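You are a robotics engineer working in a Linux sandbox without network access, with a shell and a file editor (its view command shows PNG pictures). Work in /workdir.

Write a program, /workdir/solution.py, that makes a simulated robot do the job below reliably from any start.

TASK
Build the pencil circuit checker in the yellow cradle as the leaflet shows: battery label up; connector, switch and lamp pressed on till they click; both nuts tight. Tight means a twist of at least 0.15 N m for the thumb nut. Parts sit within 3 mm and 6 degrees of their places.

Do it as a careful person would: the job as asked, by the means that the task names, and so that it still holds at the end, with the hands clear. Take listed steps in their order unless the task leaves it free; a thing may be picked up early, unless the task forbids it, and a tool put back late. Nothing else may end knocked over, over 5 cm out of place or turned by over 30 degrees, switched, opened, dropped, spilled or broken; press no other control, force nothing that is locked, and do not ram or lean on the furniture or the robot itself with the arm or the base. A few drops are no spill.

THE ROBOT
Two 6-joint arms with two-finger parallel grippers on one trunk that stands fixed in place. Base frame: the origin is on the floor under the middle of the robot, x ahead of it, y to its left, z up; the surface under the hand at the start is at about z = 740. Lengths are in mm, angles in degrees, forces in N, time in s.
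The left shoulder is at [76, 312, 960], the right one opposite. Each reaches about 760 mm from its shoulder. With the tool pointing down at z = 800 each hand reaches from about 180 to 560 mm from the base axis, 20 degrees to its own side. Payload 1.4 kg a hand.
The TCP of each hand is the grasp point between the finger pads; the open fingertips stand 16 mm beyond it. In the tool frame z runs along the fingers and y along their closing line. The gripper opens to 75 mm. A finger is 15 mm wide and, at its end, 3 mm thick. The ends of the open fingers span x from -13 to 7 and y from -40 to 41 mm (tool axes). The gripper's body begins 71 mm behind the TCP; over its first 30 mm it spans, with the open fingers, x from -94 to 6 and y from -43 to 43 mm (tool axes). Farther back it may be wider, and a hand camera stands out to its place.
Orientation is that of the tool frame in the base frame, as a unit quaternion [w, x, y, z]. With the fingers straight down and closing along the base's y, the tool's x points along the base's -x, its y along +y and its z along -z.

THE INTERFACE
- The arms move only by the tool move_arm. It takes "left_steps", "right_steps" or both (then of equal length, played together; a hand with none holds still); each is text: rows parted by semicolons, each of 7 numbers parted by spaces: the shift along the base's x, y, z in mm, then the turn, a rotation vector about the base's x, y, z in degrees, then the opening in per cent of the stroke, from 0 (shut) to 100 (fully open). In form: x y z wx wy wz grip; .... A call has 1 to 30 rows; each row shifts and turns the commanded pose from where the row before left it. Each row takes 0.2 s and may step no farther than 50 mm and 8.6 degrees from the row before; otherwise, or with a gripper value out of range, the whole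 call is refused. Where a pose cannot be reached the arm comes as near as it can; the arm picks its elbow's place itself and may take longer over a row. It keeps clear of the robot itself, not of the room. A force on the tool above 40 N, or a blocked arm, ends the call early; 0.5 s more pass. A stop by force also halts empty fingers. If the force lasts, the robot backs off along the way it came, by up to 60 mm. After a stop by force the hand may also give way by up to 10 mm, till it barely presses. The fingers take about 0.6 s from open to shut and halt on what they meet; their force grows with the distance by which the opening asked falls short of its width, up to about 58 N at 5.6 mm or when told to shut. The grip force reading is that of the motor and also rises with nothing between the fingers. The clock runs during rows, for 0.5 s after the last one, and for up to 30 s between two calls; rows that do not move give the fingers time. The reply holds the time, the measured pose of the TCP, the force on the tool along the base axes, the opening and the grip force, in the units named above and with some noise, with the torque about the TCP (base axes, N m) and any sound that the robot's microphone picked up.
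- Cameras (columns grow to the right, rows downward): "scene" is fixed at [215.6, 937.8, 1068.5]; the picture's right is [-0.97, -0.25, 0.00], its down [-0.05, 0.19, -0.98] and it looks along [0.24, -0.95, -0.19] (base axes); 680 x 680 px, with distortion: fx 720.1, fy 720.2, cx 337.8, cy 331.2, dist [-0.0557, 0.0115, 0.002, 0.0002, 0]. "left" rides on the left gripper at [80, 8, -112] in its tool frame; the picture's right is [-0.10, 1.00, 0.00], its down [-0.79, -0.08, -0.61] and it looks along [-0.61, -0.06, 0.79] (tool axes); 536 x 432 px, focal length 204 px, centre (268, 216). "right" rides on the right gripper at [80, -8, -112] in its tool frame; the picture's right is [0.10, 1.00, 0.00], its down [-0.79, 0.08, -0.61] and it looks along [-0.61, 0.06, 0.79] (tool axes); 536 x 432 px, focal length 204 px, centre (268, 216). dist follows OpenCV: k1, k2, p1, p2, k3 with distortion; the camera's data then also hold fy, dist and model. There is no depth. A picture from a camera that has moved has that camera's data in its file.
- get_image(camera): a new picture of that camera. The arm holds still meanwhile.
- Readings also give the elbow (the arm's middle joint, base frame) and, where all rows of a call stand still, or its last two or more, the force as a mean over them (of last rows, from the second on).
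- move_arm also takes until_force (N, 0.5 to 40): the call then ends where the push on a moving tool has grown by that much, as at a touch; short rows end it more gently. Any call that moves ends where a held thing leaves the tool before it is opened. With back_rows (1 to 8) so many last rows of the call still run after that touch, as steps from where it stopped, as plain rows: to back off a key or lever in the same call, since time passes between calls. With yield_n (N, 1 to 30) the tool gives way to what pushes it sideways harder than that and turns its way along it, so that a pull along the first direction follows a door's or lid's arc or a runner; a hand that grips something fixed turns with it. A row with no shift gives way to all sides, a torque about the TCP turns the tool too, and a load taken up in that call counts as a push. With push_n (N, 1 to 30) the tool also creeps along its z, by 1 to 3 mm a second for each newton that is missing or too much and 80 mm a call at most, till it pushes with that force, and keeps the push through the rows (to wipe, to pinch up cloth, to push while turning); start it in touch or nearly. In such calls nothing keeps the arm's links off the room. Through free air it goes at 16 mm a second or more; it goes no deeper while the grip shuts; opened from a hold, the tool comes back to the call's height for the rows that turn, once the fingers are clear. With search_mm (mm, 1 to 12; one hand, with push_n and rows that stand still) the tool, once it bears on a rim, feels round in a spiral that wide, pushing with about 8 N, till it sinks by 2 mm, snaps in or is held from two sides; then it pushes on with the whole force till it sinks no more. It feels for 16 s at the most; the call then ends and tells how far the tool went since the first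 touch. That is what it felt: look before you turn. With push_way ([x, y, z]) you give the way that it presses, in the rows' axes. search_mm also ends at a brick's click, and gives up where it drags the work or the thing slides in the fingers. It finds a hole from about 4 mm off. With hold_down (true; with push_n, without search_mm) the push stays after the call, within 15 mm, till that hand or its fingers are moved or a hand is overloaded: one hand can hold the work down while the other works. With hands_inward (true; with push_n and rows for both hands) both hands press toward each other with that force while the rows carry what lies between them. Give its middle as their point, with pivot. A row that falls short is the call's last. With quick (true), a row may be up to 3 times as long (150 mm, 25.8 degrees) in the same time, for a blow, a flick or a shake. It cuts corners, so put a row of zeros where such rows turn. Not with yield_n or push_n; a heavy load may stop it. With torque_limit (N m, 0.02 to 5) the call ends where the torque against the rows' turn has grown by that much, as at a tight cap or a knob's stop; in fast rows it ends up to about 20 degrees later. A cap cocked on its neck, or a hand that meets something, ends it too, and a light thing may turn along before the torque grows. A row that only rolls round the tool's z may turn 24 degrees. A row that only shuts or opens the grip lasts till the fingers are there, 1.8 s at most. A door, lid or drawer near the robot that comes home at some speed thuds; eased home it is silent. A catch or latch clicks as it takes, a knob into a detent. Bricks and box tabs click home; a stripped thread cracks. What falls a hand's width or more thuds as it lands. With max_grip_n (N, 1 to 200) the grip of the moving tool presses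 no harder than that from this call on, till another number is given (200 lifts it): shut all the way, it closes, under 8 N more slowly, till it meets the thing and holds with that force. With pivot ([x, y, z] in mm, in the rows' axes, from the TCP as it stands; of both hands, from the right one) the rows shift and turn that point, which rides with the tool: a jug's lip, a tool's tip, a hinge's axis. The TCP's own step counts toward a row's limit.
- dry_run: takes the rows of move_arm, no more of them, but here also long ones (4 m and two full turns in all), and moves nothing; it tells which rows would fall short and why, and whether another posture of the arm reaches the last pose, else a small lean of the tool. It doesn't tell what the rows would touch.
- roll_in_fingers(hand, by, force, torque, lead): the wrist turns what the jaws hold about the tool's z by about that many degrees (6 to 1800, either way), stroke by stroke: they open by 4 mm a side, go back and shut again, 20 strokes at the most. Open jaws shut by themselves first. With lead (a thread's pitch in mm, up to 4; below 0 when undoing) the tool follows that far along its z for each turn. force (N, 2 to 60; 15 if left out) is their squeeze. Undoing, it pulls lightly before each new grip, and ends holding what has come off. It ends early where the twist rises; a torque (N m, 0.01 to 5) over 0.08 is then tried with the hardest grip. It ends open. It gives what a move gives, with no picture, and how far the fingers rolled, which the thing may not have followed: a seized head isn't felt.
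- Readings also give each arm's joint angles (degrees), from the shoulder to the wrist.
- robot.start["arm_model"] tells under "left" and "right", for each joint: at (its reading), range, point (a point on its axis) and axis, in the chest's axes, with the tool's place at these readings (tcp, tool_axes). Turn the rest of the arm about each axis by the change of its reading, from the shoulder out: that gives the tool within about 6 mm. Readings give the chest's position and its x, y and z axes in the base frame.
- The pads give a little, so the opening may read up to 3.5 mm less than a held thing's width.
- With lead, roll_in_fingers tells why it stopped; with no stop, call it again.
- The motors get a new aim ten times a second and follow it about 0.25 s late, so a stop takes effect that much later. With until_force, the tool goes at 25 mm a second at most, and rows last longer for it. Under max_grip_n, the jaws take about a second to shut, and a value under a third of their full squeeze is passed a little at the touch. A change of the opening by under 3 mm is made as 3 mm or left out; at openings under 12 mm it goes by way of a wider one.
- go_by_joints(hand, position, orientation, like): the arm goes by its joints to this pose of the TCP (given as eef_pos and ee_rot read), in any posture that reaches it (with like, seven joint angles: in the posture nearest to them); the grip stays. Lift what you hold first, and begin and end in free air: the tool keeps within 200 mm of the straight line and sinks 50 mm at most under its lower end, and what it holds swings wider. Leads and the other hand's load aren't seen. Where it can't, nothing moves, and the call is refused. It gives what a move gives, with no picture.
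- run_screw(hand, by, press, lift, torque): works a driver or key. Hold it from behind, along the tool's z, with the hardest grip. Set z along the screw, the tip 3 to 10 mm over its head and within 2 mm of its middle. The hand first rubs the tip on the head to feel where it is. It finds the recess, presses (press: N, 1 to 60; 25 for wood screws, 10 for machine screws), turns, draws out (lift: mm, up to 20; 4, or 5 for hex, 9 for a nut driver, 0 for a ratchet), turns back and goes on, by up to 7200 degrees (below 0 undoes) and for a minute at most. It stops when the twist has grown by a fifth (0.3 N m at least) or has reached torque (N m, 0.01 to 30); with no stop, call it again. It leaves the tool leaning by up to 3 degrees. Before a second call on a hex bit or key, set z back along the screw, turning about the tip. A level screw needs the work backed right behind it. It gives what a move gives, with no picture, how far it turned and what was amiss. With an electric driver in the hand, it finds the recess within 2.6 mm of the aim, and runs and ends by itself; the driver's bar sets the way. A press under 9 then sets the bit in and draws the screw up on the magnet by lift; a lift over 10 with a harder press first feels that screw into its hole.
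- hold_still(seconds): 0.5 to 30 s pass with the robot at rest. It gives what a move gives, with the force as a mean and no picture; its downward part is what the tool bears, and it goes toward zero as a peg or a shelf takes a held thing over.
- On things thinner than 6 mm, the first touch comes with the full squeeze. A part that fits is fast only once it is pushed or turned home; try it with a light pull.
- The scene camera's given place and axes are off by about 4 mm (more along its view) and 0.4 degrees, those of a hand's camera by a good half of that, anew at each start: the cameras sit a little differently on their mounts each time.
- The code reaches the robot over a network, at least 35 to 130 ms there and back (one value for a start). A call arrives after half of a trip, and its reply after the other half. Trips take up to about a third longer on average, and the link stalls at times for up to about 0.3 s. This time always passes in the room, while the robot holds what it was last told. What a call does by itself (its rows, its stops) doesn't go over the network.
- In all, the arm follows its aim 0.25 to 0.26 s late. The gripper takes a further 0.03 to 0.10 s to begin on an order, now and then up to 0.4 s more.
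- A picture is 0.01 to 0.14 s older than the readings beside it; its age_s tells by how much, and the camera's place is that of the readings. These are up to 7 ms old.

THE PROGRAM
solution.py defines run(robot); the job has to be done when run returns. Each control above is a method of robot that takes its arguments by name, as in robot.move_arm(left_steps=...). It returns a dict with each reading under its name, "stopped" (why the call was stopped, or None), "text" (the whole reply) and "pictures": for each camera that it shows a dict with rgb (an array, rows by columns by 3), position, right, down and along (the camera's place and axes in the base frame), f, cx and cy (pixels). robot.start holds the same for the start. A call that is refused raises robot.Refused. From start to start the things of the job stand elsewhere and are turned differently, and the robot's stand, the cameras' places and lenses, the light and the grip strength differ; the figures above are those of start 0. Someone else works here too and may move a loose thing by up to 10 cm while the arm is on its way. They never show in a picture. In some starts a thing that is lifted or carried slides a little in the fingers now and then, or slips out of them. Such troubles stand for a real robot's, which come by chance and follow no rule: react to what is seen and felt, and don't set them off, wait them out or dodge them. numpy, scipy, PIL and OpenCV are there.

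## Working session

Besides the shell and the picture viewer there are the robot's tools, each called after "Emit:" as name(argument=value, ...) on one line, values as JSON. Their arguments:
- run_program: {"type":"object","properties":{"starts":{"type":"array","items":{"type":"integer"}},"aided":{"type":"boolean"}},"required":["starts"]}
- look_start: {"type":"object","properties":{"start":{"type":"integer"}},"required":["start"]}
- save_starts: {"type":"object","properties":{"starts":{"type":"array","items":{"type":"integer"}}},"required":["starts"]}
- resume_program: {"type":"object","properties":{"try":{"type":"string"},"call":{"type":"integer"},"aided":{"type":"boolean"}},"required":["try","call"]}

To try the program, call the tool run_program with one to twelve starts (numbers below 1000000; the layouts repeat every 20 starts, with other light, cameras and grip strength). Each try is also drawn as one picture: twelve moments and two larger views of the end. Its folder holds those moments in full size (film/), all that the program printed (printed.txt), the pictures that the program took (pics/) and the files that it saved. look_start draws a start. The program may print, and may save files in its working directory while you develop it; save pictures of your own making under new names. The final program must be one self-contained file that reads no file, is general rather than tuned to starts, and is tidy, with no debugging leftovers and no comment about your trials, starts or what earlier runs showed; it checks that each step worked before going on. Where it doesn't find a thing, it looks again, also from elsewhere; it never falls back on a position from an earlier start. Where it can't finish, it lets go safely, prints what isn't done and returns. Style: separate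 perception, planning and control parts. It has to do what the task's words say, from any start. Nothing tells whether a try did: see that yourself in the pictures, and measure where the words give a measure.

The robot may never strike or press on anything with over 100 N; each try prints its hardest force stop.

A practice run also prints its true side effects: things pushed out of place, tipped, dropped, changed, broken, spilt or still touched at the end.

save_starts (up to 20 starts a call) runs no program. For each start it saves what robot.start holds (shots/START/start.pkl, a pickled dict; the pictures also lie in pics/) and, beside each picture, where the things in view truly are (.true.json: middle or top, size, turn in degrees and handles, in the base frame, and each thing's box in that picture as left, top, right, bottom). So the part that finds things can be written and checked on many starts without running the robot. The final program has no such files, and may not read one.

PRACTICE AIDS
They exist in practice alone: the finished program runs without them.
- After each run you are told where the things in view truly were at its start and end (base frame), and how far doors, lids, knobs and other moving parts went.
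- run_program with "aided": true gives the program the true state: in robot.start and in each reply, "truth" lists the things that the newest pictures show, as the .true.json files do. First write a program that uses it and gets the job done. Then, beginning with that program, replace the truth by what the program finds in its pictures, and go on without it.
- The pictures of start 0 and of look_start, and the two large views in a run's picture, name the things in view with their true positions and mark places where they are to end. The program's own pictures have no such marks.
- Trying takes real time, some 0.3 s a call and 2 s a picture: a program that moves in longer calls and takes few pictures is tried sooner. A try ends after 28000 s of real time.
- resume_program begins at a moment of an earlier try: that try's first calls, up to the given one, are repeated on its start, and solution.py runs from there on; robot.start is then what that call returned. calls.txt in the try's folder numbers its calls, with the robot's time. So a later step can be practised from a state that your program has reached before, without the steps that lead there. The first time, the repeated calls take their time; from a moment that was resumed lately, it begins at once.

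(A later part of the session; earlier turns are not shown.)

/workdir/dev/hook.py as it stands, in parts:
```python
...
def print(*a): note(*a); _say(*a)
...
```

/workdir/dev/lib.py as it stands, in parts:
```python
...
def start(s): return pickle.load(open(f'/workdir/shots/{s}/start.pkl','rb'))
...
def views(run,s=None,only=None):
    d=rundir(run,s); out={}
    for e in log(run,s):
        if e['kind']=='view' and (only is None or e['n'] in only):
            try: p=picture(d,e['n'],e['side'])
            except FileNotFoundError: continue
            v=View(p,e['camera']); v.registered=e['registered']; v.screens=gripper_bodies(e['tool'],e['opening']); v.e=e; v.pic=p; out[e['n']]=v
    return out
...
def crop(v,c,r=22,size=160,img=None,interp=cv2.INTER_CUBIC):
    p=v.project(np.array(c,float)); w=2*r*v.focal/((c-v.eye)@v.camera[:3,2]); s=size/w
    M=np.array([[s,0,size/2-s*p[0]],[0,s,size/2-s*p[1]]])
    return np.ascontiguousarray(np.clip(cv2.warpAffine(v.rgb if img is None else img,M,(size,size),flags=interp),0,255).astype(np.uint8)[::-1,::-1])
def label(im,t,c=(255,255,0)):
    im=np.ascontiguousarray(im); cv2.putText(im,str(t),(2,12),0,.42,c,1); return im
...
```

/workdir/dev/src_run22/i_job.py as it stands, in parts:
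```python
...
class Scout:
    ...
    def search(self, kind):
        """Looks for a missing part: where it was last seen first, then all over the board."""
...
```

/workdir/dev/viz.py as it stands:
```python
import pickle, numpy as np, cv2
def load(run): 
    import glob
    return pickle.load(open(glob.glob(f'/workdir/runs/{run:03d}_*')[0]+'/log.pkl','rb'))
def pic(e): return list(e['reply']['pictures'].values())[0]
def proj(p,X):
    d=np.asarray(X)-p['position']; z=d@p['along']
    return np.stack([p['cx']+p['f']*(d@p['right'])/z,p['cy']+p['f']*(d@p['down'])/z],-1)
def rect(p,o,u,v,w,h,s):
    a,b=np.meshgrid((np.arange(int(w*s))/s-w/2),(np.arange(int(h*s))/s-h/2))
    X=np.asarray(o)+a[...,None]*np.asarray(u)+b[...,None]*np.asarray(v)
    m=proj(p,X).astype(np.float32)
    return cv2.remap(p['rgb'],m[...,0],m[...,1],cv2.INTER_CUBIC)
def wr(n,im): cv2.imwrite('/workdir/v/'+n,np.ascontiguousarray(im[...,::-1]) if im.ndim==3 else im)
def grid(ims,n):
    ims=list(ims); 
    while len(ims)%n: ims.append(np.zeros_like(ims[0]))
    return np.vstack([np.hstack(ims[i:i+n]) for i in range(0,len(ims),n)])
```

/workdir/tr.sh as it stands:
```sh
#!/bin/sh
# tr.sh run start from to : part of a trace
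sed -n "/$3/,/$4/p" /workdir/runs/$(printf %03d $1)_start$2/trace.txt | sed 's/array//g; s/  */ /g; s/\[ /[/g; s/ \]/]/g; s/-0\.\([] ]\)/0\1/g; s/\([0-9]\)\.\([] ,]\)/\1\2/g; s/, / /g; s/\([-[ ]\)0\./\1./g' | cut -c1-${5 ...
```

```bash
cd /workdir && ./tr.sh 22 205 "FITTED connector" "does not click" 170 | grep -v "seat\| look " | head -90
```

```text
 FITTED connector [-.05 -.79 0 0 0 -4.63] False
 weights con .69/889
STEP connector
 #91 t=172/527 l 28 [-10.5 -4.5 5.3 -.2 -6.5 -89.1] g75 F [.6 .0 .7] T [.02 .01 .03] w 74.9 .1 
 pinch left [-3.78 -.51 13.7] [30.59 -.73 12.7] [-28.49 36.38] [0 0 -1] [0 1 0]
 #93 t=174/529 l 2 [0 0 0 0 0 0] g65 F [.42 -.35 .19] T [.03 .01 .01] w 64.6 .0 
 #94 t=176/532 l 10 [1.1 2.2 -19.2 .4 -.7 -.3] g65 F [-.4 .0 .5] T [-.01 -.01 .04] w 64.6 .0 
 line up [.72 1.11 -.96 -.28 .25 .5]
 #96 t=179/536 l 10 [.8 1.1 -.8 -.2 .2 .4] g65 F [-.5 .2 .1] T [.03 .03 .01] w 64.6 .1 
 line up [-.37 -1.15 .01 .03 -.05 -.01]
 #98 t=182/540 l 10 [-.4 -.8 .1 0 0 -.1] g65 F [-.9 -.9 1.3] T [.0 .04 -.01] w 64.6 .0 
 line up [-.18 -.12 -.97 .03 .12 -.02]
 #100 t=183/542 l 3 [-.3 -.3 -4.8 0 .1 0] g65 F [.2 .3 1.4] T [.06 .02 .01] w 64.6 .0 
 lowered 11.8 [-.37 -.01 .5 -.01 .11 -.01] -.5
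 #102 t=185/544 l 3 [-.2 0 -4.3 0 0 0] g65 F [-.4 -.1 .2] T [.04 .04 -.01] w 64.6 .1 
 lowered 7.5 [.07 -.43 1.17 -.09 .02 -.02] -1.2
 #104 t=186/547 l 3 [.1 -.2 -4.3 0 0 0] g65 F [-.5 -.2 3.4] T [.02 -.08 -.04] w 64.6 .0 
 lowered 3.2 [.21 -.54 -.7 -.13 -.03 -.01] .7
 #106 t=188/552 l 3 [.1 -.2 -4.2 0 0 0] g65 F [-1.7 1.7 7.5] T [.0 -.18 .0] w 64.6 .1 
 lowered -1.0 [.16 -.55 -4.55 -.55 .29 .13] 4.6
 #108 t=189/556 l 4 [0 0 -.1 0 0 0] g65 F [.7 -.9 8.0] T [.05 -.24 -.05] w 64.6 .0 
 lowered -1.0 [.13 -.65 -4.19 -.84 .64 .29] 4.2
 CAUGHT at 3.2 spot [0 0] landed [-.13 .65] lead [.06 -.33]
 #110 t=190/559 l 2 [.1 -.1 7.2 .1 0 0] g65 F [-1.8 .7 -.2] T [.02 .01 .03] w 64.6 .0 
 #111 t=193/562 l 10 [0 0 -.5 0 0 0] g65 F [-.9 .1 .3] T [.0 .04 -.02] w 64.6 .0 
 line up [-.2 .39 -.12 .11 -.08 .15]
 #113 t=195/565 l 3 [-.1 .4 -3.4 .1 -.1 .1] g65 F [.3 -1.1 4.9] T [.01 -.13 -.02] w 64.6 .1 
 lowered 2.3 [-.02 .35 -1.39 -.09 .1 .23] 1.4
 #115 t=196/570 l 3 [0 .1 -3.4 0 0 .1] g65 F [-1.7 .4 5.8] T [.01 -.21 -.02] w 64.6 .0 
 lowered -1.0 [-.12 .29 -4.63 -.18 .15 .25] 4.6
 #117 t=198/575 l 4 [0 0 0 0 0 0] g65 F [-2.8 .4 7.4] T [.01 -.2 -.02] w 64.6 .1 
 lowered -1.0 [-.12 .12 -4.17 -.52 .67 .45] 4.2
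 CAUGHT at 3.2 spot [0 -.2] landed [.12 -.32] lead [0 -.27]
 #119 t=199/579 l 2 [-.7 -.2 7.2 0 0 -.1] g65 F [1.7 -1.3 2.1] T [-.04 -.07 -.04] w 64.6 .0 
 #120 t=202/582 l 10 [0 0 -.6 0 0 0] g65 F [.4 .3 .7] T [.02 -.01 .01] w 64.6 .0 
 line up [.11 -.02 1.1 -.08 .03 -.04]
 #122 t=203/585 l 2 [.1 0 -2.4 -.1 0 0] g65 F [.1 -.2 3.6] T [-.01 -.05 .06] w 64.6 .0 
 lowered 2.3 [-.29 .28 -1.5 -.09 .15 -.04] 1.5
 #124 t=204/588 l 3 [-.1 .1 -3.4 0 .1 0] g65 F [.2 -.2 5.3] T [.02 -.13 .0] w 64.6 .0 
 lowered -1.0 [-.79 .26 -4.58 -.18 .43 0] 4.6
 #126 t=206/592 l 4 [-.1 0 0 0 0 0] g65 F [-.5 -1.4 8.1] T [.02 -.24 -.03] w 64.6 .0 
 lowered -1.0 [-.82 .15 -4.24 -.51 .82 .15] 4.2
 CAUGHT at 3.2 spot [-.6 -.2] landed [.22 -.35] lead [-.41 -.19]
 #128 t=207/595 l 2 [-.4 .1 7.3 0 -.1 0] g65 F [-.3 .6 2.6] T [.01 -.08 -.01] w 64.6 .1 
 #129 t=210/600 l 10 [-.1 0 -.5 0 0 0] g65 F [.4 -.6 1.3] T [.01 .04 .02] w 64.6 .1 
 line up [.3 .63 -.67 -.03 .25 .04]
 #131 t=212/604 l 10 [.4 .6 -.6 0 .2 0] g65 F [-.8 .4 1.0] T [-.01 .01 -.02] w 64.6 .1 
 line up [.16 -1 .06 .24 -.27 -.05]
 #133 t=215/609 l 10 [-.3 -.9 0 .1 -.1 -.1] g65 F [.0 .1 .1] T [.03 .03 .02] w 64.6 .0 
 line up [.31 .3 .44 -.13 -.12 .17]
 #135 t=217/613 l 3 [.3 .3 -3.1 -.1 -.1 .1] g65 F [.4 -2.4 5.9] T [.01 -.2 .0] w 64.6 .1 
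 lowered 2.4 [-.36 .68 -1.22 -.18 .42 .24] 1.2
 #137 t=218/616 l 3 [-.1 .2 -3.4 -.1 .2 .1] g65 F [-1.3 -2.5 7.9] T [.03 -.27 .01] w 64.6 .0 
 lowered -1.0 [-.43 .56 -4.42 -.31 .6 .3] 4.4
 #139 t=220/621 l 4 [0 0 0 0 0 0] g65 F [-1.4 .1 6.8] T [-.01 -.2 -.02] w 64.6 .0 
 lowered -1.0 [-.49 .42 -4.3 -.48 .78 .37] 4.3
 CAUGHT at 3.3 spot [-.8 0] landed [-.31 -.42] lead [-.65 .02]
 #141 t=221/625 l 2 [0 0 0 0 0 0] g65 F [-1.23 .5 6.9] T [-.04 -.18 -.01] w 64.6 .0 
 #142 t=223/627 l 6 [1.5 0 33.6 .4 -.9 -.2] g65 F [.4 -.1 -.5] T [-.01 .0 -.01] w 64.6 .1 
 #143 t=226/629 l 10 [.2 0 -14 -.4 .7 .3] g65 F [.5 -.5 .3] T [-.02 .0 -.03] w 64.6 .1 
 line up [.43 -.45 -2.67 -.06 .13 -.05]
 #145 t=228/633 l 10 [.4 -.4 -2.1 0 .1 0] g65 F [-.8 -.1 1.2] T [.02 .0 .03] w 64.6 .1 
 line up [-.6 .66 -.14 .04 0 -.21]
 #147 t=231/636 l 10 [-.2 .5 -.1 0 0 -.1] g65 F [.0 .2 .4] T [-.01 .01 -.01] w 64.6 .1 
 line up [-.86 .6 .15 .09 -.09 .02]
 #149 t=234/640 l 10 [-.7 .1 .1 0 0 0] g65 F [.7 -.7 -.2] T [-.01 .02 .0] w 64.6 .0 
 line up [-.07 .61 -1.17 -.12 -.1 .03]
 #151 t=235/642 l 3 [.1 .3 -5.4 -.1 -.1 0] g65 F [.2 .2 .2] T [-.01 .02 -.03] w 64.6 .1 
 lowered 9.0 [.12 .37 .06 -.16 -.14 .03] -.1
 #153 t=237/644 l 3 [0 .2 -5.2 -.1 -.1 0] g65 F [.1 -.3 -.1] T [.01 -.01 .03] w 64.6 .0 
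 lowered 4.0 [1.06 -.58 1.77 -.03 -.05 .02] -1.8
 #155 t=238/647 l 3 [.4 -.3 -5 0 0 0] g65 F [-.5 .7 5.4] T [.02 -.17 .02] w 64.6 .1 
 lowered -1.0 [.14 -.51 -2.71 -.02 .28 .02] 2.7
 #157 t=240/653 l 4 [0 0 0 0 0 0] g0 {'max_grip_n': 45.0} F [-2.53 .59 6.6] T [-.02 -.06 .02] w 45.1 45.0 
 #158 t=242/655 l 2 [0 0 0 0 0 0] g65 F [-.84 -1.43 6.47] T [.04 -.2 -.01] w 64.6 .1 
 #159 t=244/658 l 6 [-.8 1 32.1 .3 -.1 0] g65 F [.9 -1.4 -1.2] T [.01 -.02 .04] w 65.0 .1 
connector: it does not click home
```

```bash
cd /workdir && export OMP_NUM_THREADS=1 && cat dev/tru.py; python3 dev/tru.py 22 205 connector 80 165 | head -20; python3 dev/tru.py 22 205 battery 80 165 | head; python3 dev/tru.py 22 203 connector 130 260 | head -20; python3 dev/tru.py 22 203 "kit battery" 130 260 | head; python3 - <<'E'
exec(open('/workdir/dev/lib.py').read())
ims=[]
for s,ns in ((205,(90,92,103,107)),(203,(143,145,156,160))):
    vs=views(22,s,only=ns)
    for n,v in vs.items():
        ims.append(label(crop(v,np.array([3,0,18.]),48,400),f'{s} {n}'))
wr('a.png',np.vstack([np.hstack(ims[:4]),np.hstack(ims[4:])]))
E
```

```text
import pickle,sys,json,numpy as np
# tru.py run start name from to : true place of a part (mat frame of the start) at each view where it changed
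run,start,name=sys.argv[1:4]; a,b=(list(map(int,sys.argv[4:]))+[9999])[:2] if len(sys.argv)>4 else (0,9999)
L=pickle.load(open(f'/workdir/runs/{int(run):03d}_start{start}/log.pkl','rb')); last=[]
V=[e for e in L if e['kind']=='view' and e['truth']]
things=lambda e: e['truth']['things'] if isinstance(e['truth'],dict) else e['truth']
board=next(np.r_[t['centre'][:2],752] for e in V for t in things(e) if 'work board' in t['name'])
for e in V:
    if a<=e['n']<=b:
        for t in things(e):
            p=np.array(t['centre'])-board
            if name in t['name'] and all(np.abs(p-q).max()>0.45 for q in last[-3:]):
                last.append(p); print(e['n'],p.round(1),t.get('size'),t.get('yaw',t.get('turn')))
81 [31.  0. 15.] [26.0, 14.0, 10.0] -91.0
83 [32.  0. 14.] [26.0, 14.0, 10.0] -91.0
85 [28.  0. 13.] [26.0, 14.0, 10.0] -91.0
87 [28. -1. 13.] [26.0, 14.0, 10.0] -91.0
90 [31. -1. 12.] [26.0, 14.0, 10.0] -97.0
123 [32. -1. 12.] [26.0, 14.0, 10.0] -97.0
130 [31.  0. 12.] [26.0, 14.0, 10.0] -97.0
136 [32.  0. 12.] [26.0, 14.0, 10.0] -97.0
161 [34.  0. 12.] [26.0, 14.0, 10.0] -88.0
81 [-1.  0. 15.] [26.0, 18.0, 49.0] -89.0
81 [31.  0. 15.] [26.0, 14.0, 10.0] -91.0
83 [ 0.  0. 18.] [26.0, 18.0, 49.0] -90.0
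83 [32.  0. 14.] [26.0, 14.0, 10.0] -91.0
85 [-3.  0. 14.] [26.0, 18.0, 49.0] -90.0
85 [28.  0. 13.] [26.0, 14.0, 10.0] -91.0
87 [28. -1. 13.] [26.0, 14.0, 10.0] -91.0
90 [31. -1. 12.] [26.0, 14.0, 10.0] -97.0
92 [-3.  0. 14.] [26.0, 18.0, 49.0] -91.0
103 [-2.  0. 14.] [26.0, 18.0, 49.0] -91.0
130 [33.  0. 28.] [26.0, 14.0, 10.0] -90.0
132 [32.  0. 23.] [26.0, 14.0, 10.0] -90.0
134 [32.  0. 19.] [26.0, 14.0, 10.0] -90.0
136 [31. -1. 14.] [26.0, 14.0, 10.0] -90.0
138 [29. -1. 13.] [26.0, 14.0, 10.0] -90.0
140 [29.  0. 13.] [26.0, 14.0, 10.0] -90.0
156 [29.  1. 13.] [26.0, 14.0, 10.0] -90.0
158 [30.  1. 13.] [26.0, 14.0, 10.0] -90.0
173 [31.  1. 13.] [26.0, 14.0, 10.0] -89.0
187 [30.  0. 13.] [26.0, 14.0, 10.0] -90.0
193 [30.  1. 12.] [26.0, 14.0, 10.0] -90.0
195 [32.  1. 13.] [26.0, 14.0, 10.0] -90.0
197 [32.  0. 13.] [26.0, 14.0, 10.0] -90.0
201 [32.  0. 12.] [26.0, 14.0, 10.0] -89.0
213 [33.  0. 12.] [26.0, 14.0, 10.0] -89.0
218 [  9. -23.  53.] [26.0, 14.0, 10.0] -166.0
220 [21. -2. 50.] [26.0, 14.0, 10.0] -123.0
222 [ 21. -12.  64.] [26.0, 14.0, 10.0] -136.0
224 [ 11. -27.  71.] [26.0, 14.0, 10.0] -167.0
226 [ -7. -30.  67.] [26.0, 14.0, 10.0] 163.0
130 [-1.  0. 14.] [26.0, 18.0, 49.0] -90.0
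138 [-2.  0. 16.] [26.0, 18.0, 49.0] -91.0
143 [-2.  0. 14.] [26.0, 18.0, 49.0] -90.0
158 [-1.  0. 16.] [26.0, 18.0, 49.0] -89.0
218 [-1. 13. 54.] [26.0, 18.0, 49.0] -166.0
220 [-10.  17.  50.] [26.0, 18.0, 49.0] -123.0
222 [-5. 14. 65.] [26.0, 18.0, 49.0] -136.0
224 [ 2.  9. 72.] [26.0, 18.0, 49.0] -167.0
226 [ 3.  6. 68.] [26.0, 18.0, 49.0] 163.0
228 [30. 79. 48.] [26.0, 18.0, 49.0] -137.0
```

View /workdir/v/a.png

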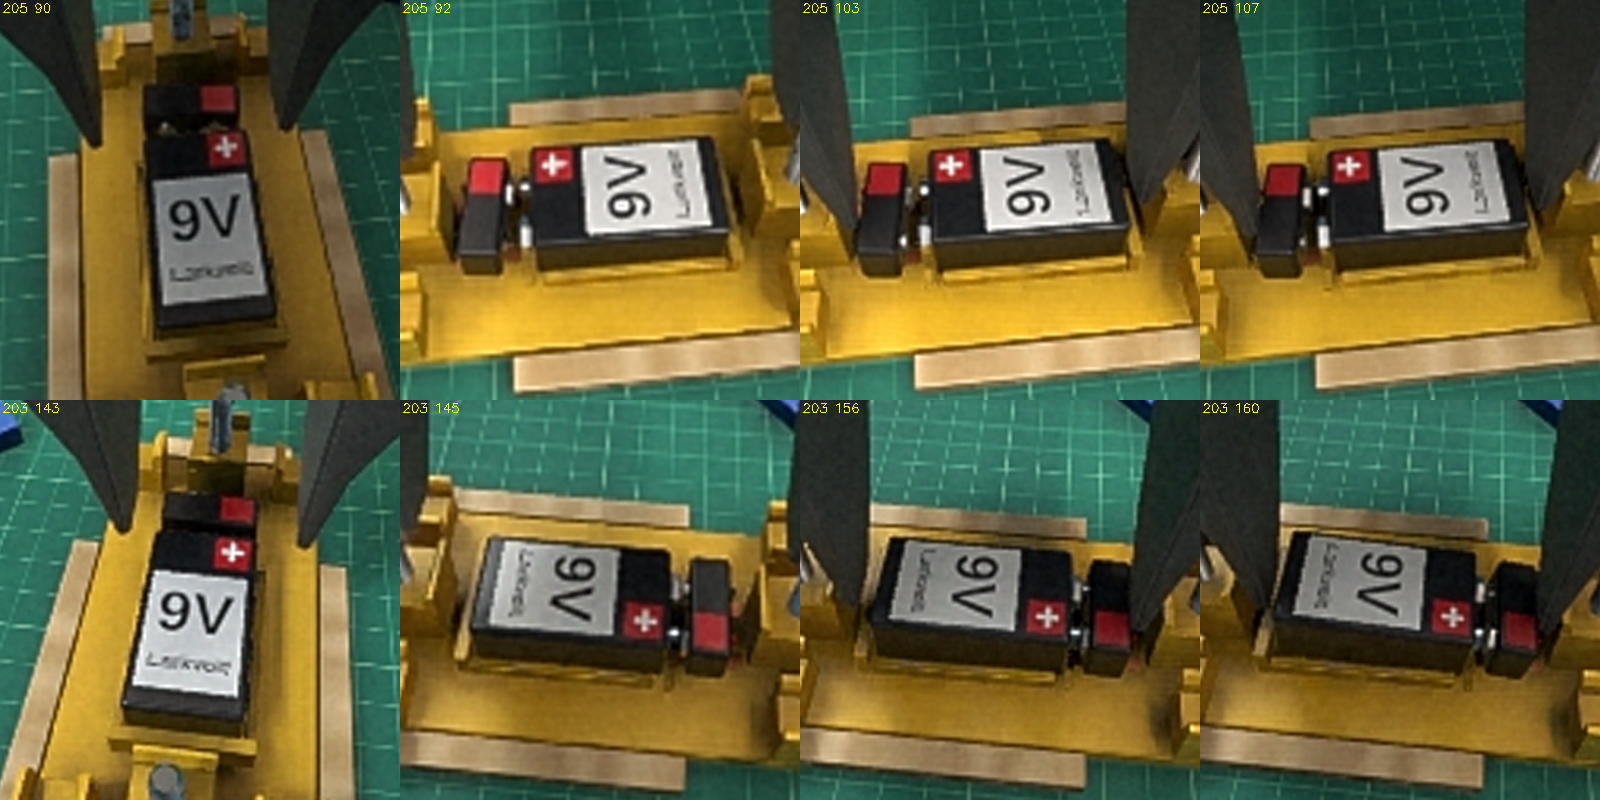

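```bash
cd /workdir && ./tr.sh 22 203 "#213 " "does not click" 150 | grep -v seat | head -12; python3 - <<'E'
import glob,re
num=lambda s:[float(x) for x in re.findall(r'-?\d+\.?\d*(?:e-?\d+)?',s)]
for d in sorted(glob.glob('/workdir/runs/02[0-2]_*'))+[]:
    T=open(d+'/trace.txt').read().split('\n'); out=[]; on=False
    for i,l in enumerate(T):
        if 'FITTED connector' in l: out.append('yaw %.1f %s'%(num(l)[5],l.split()[-1][0]))
        if l.startswith('  pinch'): v=num(l); out.append('%s bat %.1f con %.1f pad %.1f'%(l.split()[1][0],v[0],v[3],v[7])); on=True
        if on and 'CAUGHT' in l: out.append('C%.0f'%num(l)[0])
        if on and 'max_grip_n' in l: out.append('w'+l.split(' w ')[1].split()[0]+('*' if 'snap' in l else ''))
        if l.startswith('STEP'): on=False
    print(d[-12:],*out)
E
```

```text
 #213 look [4.1 -.5 32.9] off [0 0 .4 -.1 -.2 0] 
 lowered -1.0 [-.72 .59 -2.55 .17 .42 .03] 2.5
 #214 t=349/892 r 4 [0 0 0 0 0 0] g0 {'max_grip_n': 45.0} F [-2.53 -.49 5.67] T [-.01 -.07 -.02] w 44.9 41.3 
 #215 t=355/902 r 2 [0 0 0 0 0 0] g63 F [1.45 1.41 6.31] T [.03 .33 -.02] w 57.8 .0 
 #216 t=356/905 r 6 [-3.5 -1.7 32.5 -.3 .6 -.4] g63 F [.6 1.3 -1.5] T [.02 -.03 .02] w 57.8 .1 
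connector: it does not click home
020_start160 yaw 0.3 F l bat -3.9 con 28.6 pad 34.7 w57.3*
020_start161 yaw 0.9 F r bat -3.7 con 28.7 pad 34.8 w57.4*
020_start162 yaw 1.4 F l bat -3.2 con 29.5 pad 35.2 w56.9*
020_start163 yaw 2.1 F r bat -3.2 con 29.2 pad 35.0 w57.6*
020_start164 yaw 0.8 F r bat -4.0 con 28.7 pad 34.5 w57.6*
020_start165 yaw 1.6 F l bat -3.7 con 29.2 pad 35.2 w57.4*
020_start166 yaw 0.6 F l bat -3.5 con 29.3 pad 35.1 w57.3*
020_start167 yaw 0.1 F r bat -3.7 con 28.5 pad 34.6 w57.6*
020_start171 yaw -0.4 F r bat -3.7 con 29.3 pad 35.1 w57.2*
020_start172 yaw 1.0 T
020_start173 yaw 1.3 F l bat -4.0 con 28.7 pad 35.0 w57.2*
020_start175 yaw -1.9 F r bat -3.7 con 29.0 pad 34.9 w57.5*
021_start163 yaw 0.4 F r bat -3.3 con 30.4 pad 35.6 C4 w57.1*
021_start164 yaw -2.3 F r bat -3.9 con 30.2 pad 35.6 C5 w57.3*
021_start171 yaw -0.2 F r bat -3.6 con 28.2 pad 34.5 w57.6*
021_start172 yaw -1.6 F l bat -4.0 con 29.0 pad 34.9 w57.1*
021_start175 yaw 2.5 F r bat -3.8 con 28.7 pad 34.7 w57.5*
021_start180 yaw 0.7 F l bat -4.0 con 29.3 pad 35.0 w57.3*
021_start181 yaw -0.1 F r bat -3.8 con 28.7 pad 34.7 w57.2*
021_start186 yaw 1.6 F l bat -3.8 con 28.8 pad 34.6 w57.5*
021_start188 yaw 2.7 F r bat -3.7 con 28.5 pad 34.7 w57.6*
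021_start189 yaw 0.1 F l bat -3.6 con 29.3 pad 35.1 w57.0*
021_start190 yaw 2.2 F l bat -3.7 con 29.0 pad 34.9 w57.4*
021_start194 yaw 1.4 F r bat -3.7 con 29.7 pad 35.3 w57.2*
022_start202 yaw -0.8 F l bat -4.0 con 29.3 pad 35.3 w57.0*
022_start203 yaw 1.2 F r bat -3.4 con 29.3 pad 35.0 C3 C3 C3 C4 w44.9
022_start205 yaw -4.6 F l bat -3.8 con 30.6 pad 36.4 C3 C3 C3 C3 w45.1
022_start207 yaw 1.2 F r bat -3.9 con 29.2 pad 35.0 w57.5*
022_start208 yaw 1.3 F r bat -3.9 con 28.4 pad 34.6 w57.6*
022_start213 yaw 1.0 F l bat -3.6 con 29.1 pad 35.0 w57.6*
022_start214 yaw -0.1 F l bat -3.8 con 29.1 pad 35.1 w57.2*
022_start215 yaw 5.7 F r bat -3.7 con 29.3 pad 35.1 w57.2*
022_start216 yaw 0.9 F r bat -3.9 con 28.4 pad 34.6 w57.4*
022_start217 yaw 2.3 F r bat -3.9 con 28.9 pad 34.9 w57.3*
022_start218 yaw 1.2 F l bat -3.3 con 29.8 pad 35.6 w57.5*
022_start219 yaw 0.8 F r bat -3.8 con 29.2 pad 35.0 w57.6*
```

```bash
cd /workdir && ./tr.sh 22 205 "#80 " "FITTED connector" 150 | grep -v "seat" | head -30; ./tr.sh 22 205 "does not click" "NEVER" 150 | grep -v "#\|seat\|weights" | head -50
```

```text
 #80 t=157/498 l 3 [-.1 .1 -4.9 0 -.2 .1] g18 F [2.3 -1.5 1.2] T [.06 -.03 -.06] w 25.0 50.2 
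 #81 look [31.1 .4 29.9] off [-.3 .8 -.9 0 .1 0] 
 watch [31.26 .51 14.6] in hand [0 .01 -.21 .02 .51 -.02]
 lowered 3.9 [.85 -.65 3.19 .03 -.27 .16] -3.2
 #82 t=159/503 l 3 [.2 -.2 -4.9 0 -.2 .1] g18 F [.8 .0 2.8] T [.02 .01 .0] w 25.0 49.9 
 #83 look [31.5 .1 28.8] off [-.2 .4 -.2 -.1 .1 0] 
 watch [31.72 .22 13.3] in hand [0 .02 -.38 .05 .65 -.24]
 lowered -1.0 [.39 -.35 -.53 .12 -.29 .23] .6
 #84 t=161/509 l 5 [-12.2 .4 1.2 .1 2.1 -.4] g18 F [3.94 -.97 3.25] T [.03 -.01 .01] w 25.0 50.3 
 #85 look [28 .3 28] off [1.7 1.1 -.6 0 -.2 .2] 
 press 2.5 [1.16 -.53 1.26 .2 -.52 -.01]
 #86 t=162/514 l 4 [-8.9 -.2 1.2 .2 1.7 -.3] g18 F [5.67 -.11 2.86] T [.0 .01 -.01] w 25.0 50.3 
 #87 look [27.9 -1 28] off [3 1.1 -.7 0 -.5 .3] 
 press 5.0 [1.15 .82 1.19 .18 .03 .31]
 #88 t=164/517 l 2 [0 0 0 0 0 0] g38 F [.98 .41 .49] T [.02 -.02 .03] w 37.8 .0 
 #89 t=165/519 l 5 [2 .8 28.8 -.2 -.4 -.2] g38 F [.8 .4 -.9] T [.0 -.05 -.01] w 37.8 .1 
 #90 look [13.3 1.4 55.3] off [.7 .5 -1.4 .1 -.1 .1] 
 FITTED connector [-.05 -.79 0 0 0 -4.63] False
connector: it does not click home
STEP connector
 plan connector True 23.9 ('left' 'open 39/26' ([-2.05 0  15.57]) 'pick z,x' ([.13 -.01 -.99]) ([-.98 .11 -.13]) 'put' ([28.42 -.84 14.1]) ([0 0 1]) (
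 recheck [.46 .52 -1.29] .27 .16
connector: the connector is not where it was
STEP connector
 found connector 1.00 [34.5 -.1 12] [0 0 1] 2
 found connector .89 [280.37 -7.9 -4.95] [0 0 -1] -17
 found connector .97 [36.48 -.98 7] [0 0 1] 2
 found connector .91 [276.07 -5.13 -4.95] [0 0 -1] 23
STEP connector
 plan connector True inf None
 plan connector False 75.1 ('right' 'open 39/26' ([-6.77 0  16.35]) 'pick z,x' ([.38 .01 -.92]) ([-.92 -.02 -.38]) 'put' ([-10 -110 7]) ([0 0 1]) ([.3
 recheck [1.97 1.53 1.79] .50 .63
 recheck [.61 -.21 -.1] .46 .80
 recheck [.9 .05 -.82] .32 .84
 at grip [1.51 -.32 -3.19 .51 .35 -.93]
 recheck [.36 .09 -.5] .35 .88
 at grip [1.3 -.25 -3.22 .43 -.03 -.92]
 recheck [-.05 -.06 2.31] .37 .89
 at grip [.54 -.7 -3.21 .16 -.06 2.14]
 recheck [1.36 .37 -4.17] .28 .85
 at grip [2.53 .73 -3.02 .29 .12 -4.47]
 recheck [-.65 -.6 2.6] .38 .79
 at grip [1.31 -.92 1.75 .08 -.97 3.13]
connector: the fingers missed the connector
STEP connector
 found connector .86 [227.99 -154.02 .8] [0 -1 0] 178
 found connector .80 [37.53 .84 7] [0 0 1] 3
 found connector .49 [-11.45 398.76 -4.95] [0 0 -1] 102
 found connector .38 [16.17 391.43 .8] [0 1 0] 117
 found connector 1.13 [36.9 -1.43 7] [0 0 1] 2
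 found connector .85 [273.66 -11.91 -4.95] [0 0 -1] 32
 found connector .85 [291.27 -33.22 -7.8] [-1 0 0] -85
 found connector .53 [20.23 424.14 -4.95] [0 0 -1] 134
 found connector .41 [-57.17 427.31 -5] [0 0 1] 121
 found connector .89 [35.5 -1.22 11.69] [-.03 -.01 1] 1
 found connector .79 [289.05 -12.81 -4.95] [0 0 -1] 2
STEP connector
 found connector .91 [35.62 -1.26 11.36] [0 -.03 1] 1
 found connector .77 [272.58 -8.19 -4.95] [0 0 -1] 9
 found connector 1.06 [36.93 -1.41 7] [0 0 1] 1
 found connector .78 [266.8 -9.66 -4.95] [0 0 -1] 30
 found connector .72 [290.2 -28.42 -7.8] [-1 0 0] -167
 found connector .54 [22.02 425.37 -4.95] [0 0 -1] 137
 found connector .81 [37.58 -.16 7] [0 0 1] 2
 found connector .72 [274.46 12.09 -4.95] [0 0 -1] 28
 found connector .64 [227.66 -153.92 .8] [0 -1 0] -165
 found connector .37 [19.39 393.84 .8] [0 1 0] 28
 found connector .94 [35.3 -.92 12] [0 0 1] 2
```

```bash
cd /workdir && python3 - <<'E'
import glob,re
num=lambda s:[float(x) for x in re.findall(r'-?\d+\.?\d*(?:e-?\d+)?',s)]
n=0
for d in sorted(glob.glob('/workdir/runs/01[3-9]_*')+glob.glob('/workdir/runs/02[0-2]_*')):
    try: T=open(d+'/trace.txt').read().split('\n')
    except: continue
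    cur='';on=False;c=0
    for i,l in enumerate(T):
        if l.startswith('STEP'): cur=l; on=False
        if l.startswith('  pinch'): on=True; v=num(l)
        if on and 'CAUGHT' in l and d[-12:-9]!='022': print('   pinch caught',d[-12:],l.split()[2],v[3],v[6:8],l.split('landed')[1].split('lead')[0] if 'landed' in l else '')
        m=re.search(r'#(\d+) .* g(\d+) .* w ([\d.]+) ([\d.]+)',l)
        if m:
            n+=1
            if float(m[3])<int(m[2])-1.6 and c<2: print(d[-12:],cur,m.groups()); c+=1
print(n)
E
```

```text
s/014_start0 STEP far thumb nut ('1470', '33', '18.4', '0.0')
s/014_start0 STEP far thumb nut ('1471', '33', '18.6', '0.1')
s/014_start7 STEP connector ('789', '30', '25.0', '30.4')
016_start110 STEP near thumb nut ('332', '35', '33.3', '0.2')
016_start110 STEP near thumb nut ('333', '35', '33.3', '0.1')
017_start119 STEP connector ('115', '63', '61.3', '0.2')
017_start119 STEP connector ('116', '63', '61.3', '0.0')
018_start123 STEP near thumb nut ('473', '35', '33.2', '0.1')
018_start123 STEP near thumb nut ('475', '35', '33.2', '0.1')
018_start126 STEP near thumb nut ('430', '35', '33.2', '0.0')
018_start126 STEP near thumb nut ('432', '35', '33.2', '0.1')
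018_start127 STEP near thumb nut ('577', '35', '33.3', '0.0')
018_start127 STEP near thumb nut ('579', '35', '33.3', '0.1')
   pinch caught 018_start128 4.0 34.63 [-1.0, -0.0] 
018_start128 STEP near thumb nut ('434', '35', '33.3', '0.1')
018_start128 STEP near thumb nut ('436', '35', '33.3', '0.1')
   pinch caught 018_start131 3.2 34.63 [-1.0, -0.0] 
   pinch caught 018_start131 3.2 34.63 [-1.0, -0.0] 
018_start131 STEP near thumb nut ('505', '35', '33.3', '0.1')
018_start131 STEP near thumb nut ('507', '35', '33.3', '0.0')
   pinch caught 019_start120 4.4 34.69 [-1.0, -0.0]  [1.06 0.32] 
   pinch caught 019_start120 4.7 34.69 [-1.0, -0.0]  [ 1.21 -0.65] 
   pinch caught 019_start120 4.8 34.69 [-1.0, -0.0]  [ 1.33 -0.01] 
   pinch caught 019_start120 4.6 34.69 [-1.0, -0.0]  [-0.64 -0.69] 
   pinch caught 019_start120 4.8 34.69 [-1.0, -0.0]  [-0.6   0.39] 
   pinch caught 019_start120 4.7 34.69 [-1.0, -0.0]  [-1.33  0.5 ] 
   pinch caught 019_start120 4.8 34.69 [-1.0, -0.0]  [-0.53 -0.14] 
   pinch caught 019_start120 4.7 34.69 [-1.0, -0.0]  [-0.31 -0.13] 
   pinch caught 019_start120 4.8 34.69 [-1.0, -0.0]  [-0.12  0.67] 
   pinch caught 019_start120 4.7 34.69 [-1.0, -0.0]  [ 0.61 -0.88] 
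019_start120 STEP connector ('225', '75', '66.4', '0.1')
019_start120 STEP connector ('226', '75', '66.4', '0.0')
019_start128 STEP near thumb nut ('359', '35', '33.3', '0.1')
019_start128 STEP near thumb nut ('361', '35', '33.3', '0.2')
019_start149 STEP connector ('127', '63', '61.0', '0.1')
019_start157 STEP near thumb nut ('382', '35', '33.3', '0.1')
019_start157 STEP near thumb nut ('383', '35', '33.3', '0.0')
020_start161 STEP near thumb nut ('482', '35', '33.3', '0.0')
020_start161 STEP near thumb nut ('484', '35', '33.3', '0.1')
020_start164 STEP connector ('99', '18', '15.4', '0.0')
020_start164 STEP connector ('231', '63', '61.1', '0.4')
020_start167 STEP near thumb nut ('484', '35', '33.3', '0.1')
020_start167 STEP near thumb nut ('486', '35', '33.3', '0.0')
020_start173 STEP connector ('66', '18', '15.0', '0.1')
   pinch caught 021_start163 4.0 30.44 [-28.28, 35.61]  [0.24 0.35] 
   pinch caught 021_start164 4.6 30.2 [-28.59, 35.56]  [ 0.23 -0.63] 
021_start175 STEP connector ('128', '63', '61.3', '0.1')
021_start188 STEP near thumb nut ('359', '35', '33.2', '0.0')
021_start188 STEP near thumb nut ('361', '35', '33.2', '0.0')
021_start194 STEP near thumb nut ('496', '35', '33.3', '0.1')
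021_start194 STEP near thumb nut ('498', '35', '33.3', '0.0')
022_start203 STEP connector ('215', '63', '57.8', '0.0')
022_start203 STEP connector ('216', '63', '57.8', '0.1')
022_start216 STEP far thumb nut ('343', '35', '33.3', '0.1')
022_start216 STEP far thumb nut ('345', '35', '33.3', '0.1')
022_start218 STEP far thumb nut ('360', '35', '33.3', '0.1')
022_start218 STEP far thumb nut ('361', '35', '33.3', '0.1')
022_start219 STEP battery ('49', '18', '15.6', '0.1')
022_start219 STEP far thumb nut ('378', '35', '33.2', '0.0')
34537
```

```bash
cd /workdir && ./tr.sh 22 207 "  pinch" "STEP right" 130 | grep -v seat; grep -n "^1[01][0-9] " runs/022_start207/calls.txt | head -3 | cut -c1-100; ./tr.sh 19 120 "#222 " "#227 " 130 | grep -v seat
```

```text
 pinch right [-3.85 .75 13.7] [29.17 1.58 12.7] [-28.51 34.98] [0 0 -1] [0 -1 0]
 #98 t=178/580 r 2 [0 0 0 0 0 0] g63 F [.04 .08 .38] T [-.01 .04 -.01] w 63.9 .1 
 #99 t=180/582 r 10 [-.2 -.4 -17.2 .6 .4 .2] g63 F [-.5 -.2 .2] T [.02 .01 -.01] w 63.9 .1 
 #100 look [1.8 -.5 45.8] off [-.1 -.1 .2 -.2 -.1 .1] 
 line up [1.39 .55 -.43 .54 .03 -.52]
 #101 t=183/586 r 10 [1.1 .5 -.4 .4 0 -.5] g63 F [-1.7 -.3 .0] T [.01 .04 -.02] w 63.9 .1 
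 #102 look [2.9 0 46.2] off [-.8 1 .1 -.1 0 .2] 
 line up [.37 -.03 -.83 .11 -.1 .03]
 #103 t=184/589 r 3 [.4 -.6 -4.7 0 -.1 -.1] g63 F [-.8 .4 .5] T [-.01 .01 .0] w 63.9 .0 
 #104 look [3.4 -.3 41.4] off [-.3 .3 .1 0 -.1 0] 
 lowered 11.8 [-.14 .37 -.23 .06 -.03 .03] .2
 #105 t=186/591 r 3 [-.2 .2 -4.2 0 0 0] g63 F [-.7 -1.5 .9] T [.0 .0 -.06] w 63.9 .1 
 #106 look [3.7 -.2 37.2] off [-.5 -.6 .2 0 0 0] 
 lowered 7.5 [-.43 .19 -.25 .1 -.09 .03] .3
 #107 t=187/593 r 3 [-.4 0 -4.2 0 0 0] g63 F [-.9 -.6 1.8] T [-.02 .01 .0] w 63.9 .0 
 #108 look [3.5 -.3 33.1] off [-.2 -.5 .2 0 0 0] 
 lowered 3.2 [-.31 .32 -.44 .06 -.05 .03] .4
 #109 t=188/596 r 3 [-.2 .1 -4.3 0 0 0] g63 F [-2.0 -2.8 -.8] T [-.08 .01 .02] w 63.9 .0 
 #110 look [2.8 -1 28.6] off [-.3 -.3 .5 -.1 -.1 0] 
 lowered -1.0 [.46 1 -.18 .19 -.2 .03] .2
 #111 t=195/609 r 4 [0 0 0 0 0 0] g0 {'max_grip_n': 45.0} F [1.01 1.02 2.89] T [.01 -.07 .03] w 57.5 40.1 {'heard': 'snap'}
 #112 t=196/612 r 2 [0 0 0 0 0 0] g63 F [-1.1 -.82 .71] T [.03 .03 .01] w 63.6 .1 
 #113 t=198/614 r 5 [.9 -.2 30.1 -.2 .1 0] g63 F [-1.1 .7 -.9] T [.0 -.02 .04] w 63.6 .0 
STEP right pencil
100:100 180.3 s get_image
101:101 183.0 s move_arm
102:102 183.1 s get_image
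 #222 look [4.3 -1.7 34.1] off [.4 .6 1.3 -.1 -.1 .1] 
 lowered -1.0 [-.41 -.12 -5.65 .37 .05 -.02] 5.7
 CAUGHT at 4.7 spot [.2 -1] landed [.61 -.88] lead [-.34 .31]
connector: it keeps catching on the way down
 #223 t=302/740 l 2 [0 0 0 0 0 0] g67 F [-2.08 1.04 7.41] T [.01 -.16 -.01] w 65.8 .0 
 #224 t=304/743 l 6 [-.4 -.3 34.4 -.6 0 0] g67 F [.1 .1 -3.2] T [.0 -.04 .01] w 65.8 .0 
 #225 t=316/761 l 30 [-15.4 -8.4 13.8 14.9 -28.4 -101.6] g75 F [1.0 -1.3 -1.3] T [-.01 .05 .01] w 66.4 .1 
 #226 t=317/764 l 1 [0 0 0 0 0 0] g75 F [1.19 -.58 -1.14] T [-.02 .02 -.03] w 66.4 .0 
 #227 look [-15.1 -9.8 73.2] off [.5 1.4 -.4 0 .2 .1] 
```

```bash
cd /workdir && cat > solution.py <<'E'
def run(robot):
    def go(dz, g, n=1):
        r = robot.move_arm(right_steps="; ".join([f"0 0 {dz/n} 0 0 0 {g/0.75:.1f}"]*n+[f"0 0 0 0 0 0 {g/0.75:.1f}"]))
        print(dz, g, r["right_eef_pos"], r["right_gripper_width"], r["right_grip_force"], r["right_ft_force"], r["right_ft_torque"], r["stopped"])
    print(robot.start["right_eef_pos"])
    for dz in (-1.5, -3, -3, -3, -2.5):
        go(dz, 63.4, 2)
        go(0, 71)
        go(0, 63.4)
E
```

```text
(no output)
```

Emit:
resume_program(try="022_start207", call=104)

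```text
start 207: the program ran to its end; ended at 216 s after 15 calls; force stops 0; side effects: kit clip is still touched; picture: runs/023_start207/film.png
truly, at the start (base frame, mm): kit battery middle [474.0, 210.0, 761.0], turned -90.0 degrees; probe pencil middle [423.0, 130.0, 769.0], turned -2.0 degrees; probe pencil middle [423.0, 80.0, 769.0], turned -2.0 degrees; clamp bar middle [529.0, 82.0, 756.0], turned -173.0 degrees; clamp bar middle [380.0, -163.0, 756.0], turned -48.0 degrees; battery connector middle [375.0, 210.0, 759.0], turned -90.0 degrees; thumb nut middle [555.0, -65.0, 759.0], turned 61.0 degrees; thumb nut middle [392.0, -223.0, 759.0], turned 175.0 degrees; plug-in switch middle [355.0, -322.0, 765.0], turned 156.0 degrees; plug-in lamp middle [448.0, -347.0, 767.0], turned -78.0 degrees; grey school sock middle [312.0, 514.0, 748.0], its own corners (two of the hem, then the upper outer ends) [[347.0, 655.0, 749.0], [246.0, 520.0, 749.0], [322.0, 362.0, 750.0], [371.0, 390.0, 751.0]], the middle of its top edge [317.0, 542.0, 745.0], 100% lying open; sock tray middle [350.0, 513.0, 746.0], turned -90.0 degrees; grey school sock middle [396.0, 514.0, 748.0], its own corners (two of the hem, then the upper outer ends) [[431.0, 655.0, 749.0], [330.0, 520.0, 749.0], [406.0, 362.0, 750.0], [455.0, 390.0, 751.0]], the middle of its top edge [401.0, 542.0, 745.0], 100% lying open; checker cradle middle [403.0, -45.0, 773.0], turned -90.0 degrees; green work board middle [425.0, -45.0, 755.0], turned -90.0 degrees; pink wiping cloth middle [576.0, 458.0, 766.0], its own corners [[611.0, 370.0, 753.0], [599.0, 441.0, 745.0], [541.0, 581.0, 786.0], [614.0, 399.0, 777.0]], 24% lying open
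truly, at the end (base frame, mm): kit battery middle [424.0, -45.0, 766.0], turned -90.0 degrees; probe pencil middle [423.0, 130.0, 769.0], turned 171.0 degrees; probe pencil middle [423.0, 80.0, 769.0], turned 171.0 degrees; clamp bar middle [529.0, 82.0, 756.0], turned -173.0 degrees; clamp bar middle [380.0, -163.0, 756.0], turned -48.0 degrees; battery connector middle [460.0, -45.0, 764.0], turned -90.0 degrees; thumb nut middle [555.0, -65.0, 759.0], turned 61.0 degrees; thumb nut middle [392.0, -223.0, 759.0], turned 175.0 degrees; plug-in switch middle [355.0, -322.0, 765.0], turned 156.0 degrees; plug-in lamp middle [448.0, -347.0, 767.0], turned -78.0 degrees; green work board middle [425.0, -45.0, 755.0], turned -90.0 degrees; checker cradle middle [404.0, -45.0, 773.0], turned -90.0 degrees; grey school sock middle [312.0, 514.0, 748.0], its own corners (two of the hem, then the upper outer ends) [[347.0, 655.0, 749.0], [246.0, 520.0, 749.0], [322.0, 362.0, 750.0], [371.0, 390.0, 751.0]], the middle of its top edge [317.0, 542.0, 745.0], 100% lying open; sock tray middle [350.0, 513.0, 746.0], turned -90.0 degrees; grey school sock middle [396.0, 514.0, 748.0], its own corners (two of the hem, then the upper outer ends) [[431.0, 655.0, 749.0], [330.0, 520.0, 749.0], [406.0, 362.0, 750.0], [455.0, 390.0, 751.0]], the middle of its top edge [401.0, 542.0, 745.0], 100% lying open; circuit checker leaflet middle [720.0, -117.0, 873.0], turned -83.0 degrees
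[432.6, -61.3, 797.9]
-1.5 63.4 [433.1, -60.5, 795.8] 63.9 0.1 [-2.3, -1.1, -0.1] [-0.01, 0.0, 0.01] None
0 71 [433.2, -60.0, 796.0] 68.2 0.0 [-1.8, -1.8, 0.2] [0.02, -0.09, -0.01] None
0 63.4 [433.0, -60.1, 794.9] 62.1 0.1 [-1.6, -1.3, -1.0] [0.01, -0.01, -0.02] None
-3 63.4 [433.1, -60.2, 794.1] 62.1 0.0 [0.1, 0.2, -0.9] [0.01, 0.0, 0.01] None
0 71 [432.9, -60.3, 794.0] 67.7 0.1 [-0.1, -0.2, 2.0] [0.03, -0.18, -0.01] None
0 63.4 [432.6, -60.4, 793.6] 62.6 0.1 [-0.3, -0.1, 0.1] [-0.02, 0.03, -0.01] None
-3 63.4 [433.1, -60.3, 790.8] 62.6 0.1 [0.5, -0.1, 1.0] [0.03, 0.03, -0.01] None
0 71 [432.8, -60.5, 790.7] 66.5 0.0 [-0.1, 0.4, 2.2] [0.02, 0.0, 0.03] None
0 63.4 [432.4, -60.5, 790.5] 62.6 0.1 [0.2, -0.6, 0.7] [-0.01, 0.03, -0.01] None
-3 63.4 [433.0, -60.9, 789.2] 62.4 0.0 [-1.6, 0.4, 4.4] [0.05, -0.12, 0.0] None
0 71 [433.0, -60.9, 789.4] 66.1 0.1 [-2.2, -0.7, 6.1] [0.07, -0.21, 0.06] None
0 63.4 [433.2, -61.2, 789.0] 63.1 0.0 [-0.2, 1.4, 6.2] [0.06, -0.18, 0.06] None
-2.5 63.4 [433.7, -61.3, 788.4] 63.1 0.1 [-1.0, 0.0, 7.7] [0.05, -0.31, 0.01] None
0 71 [432.6, -61.5, 788.8] 66.0 0.0 [-0.4, 1.3, 8.6] [0.05, -0.09, 0.03] None
0 63.4 [433.6, -61.2, 788.6] 62.9 0.0 [-1.7, 0.1, 6.4] [0.05, -0.23, 0.0] None
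```

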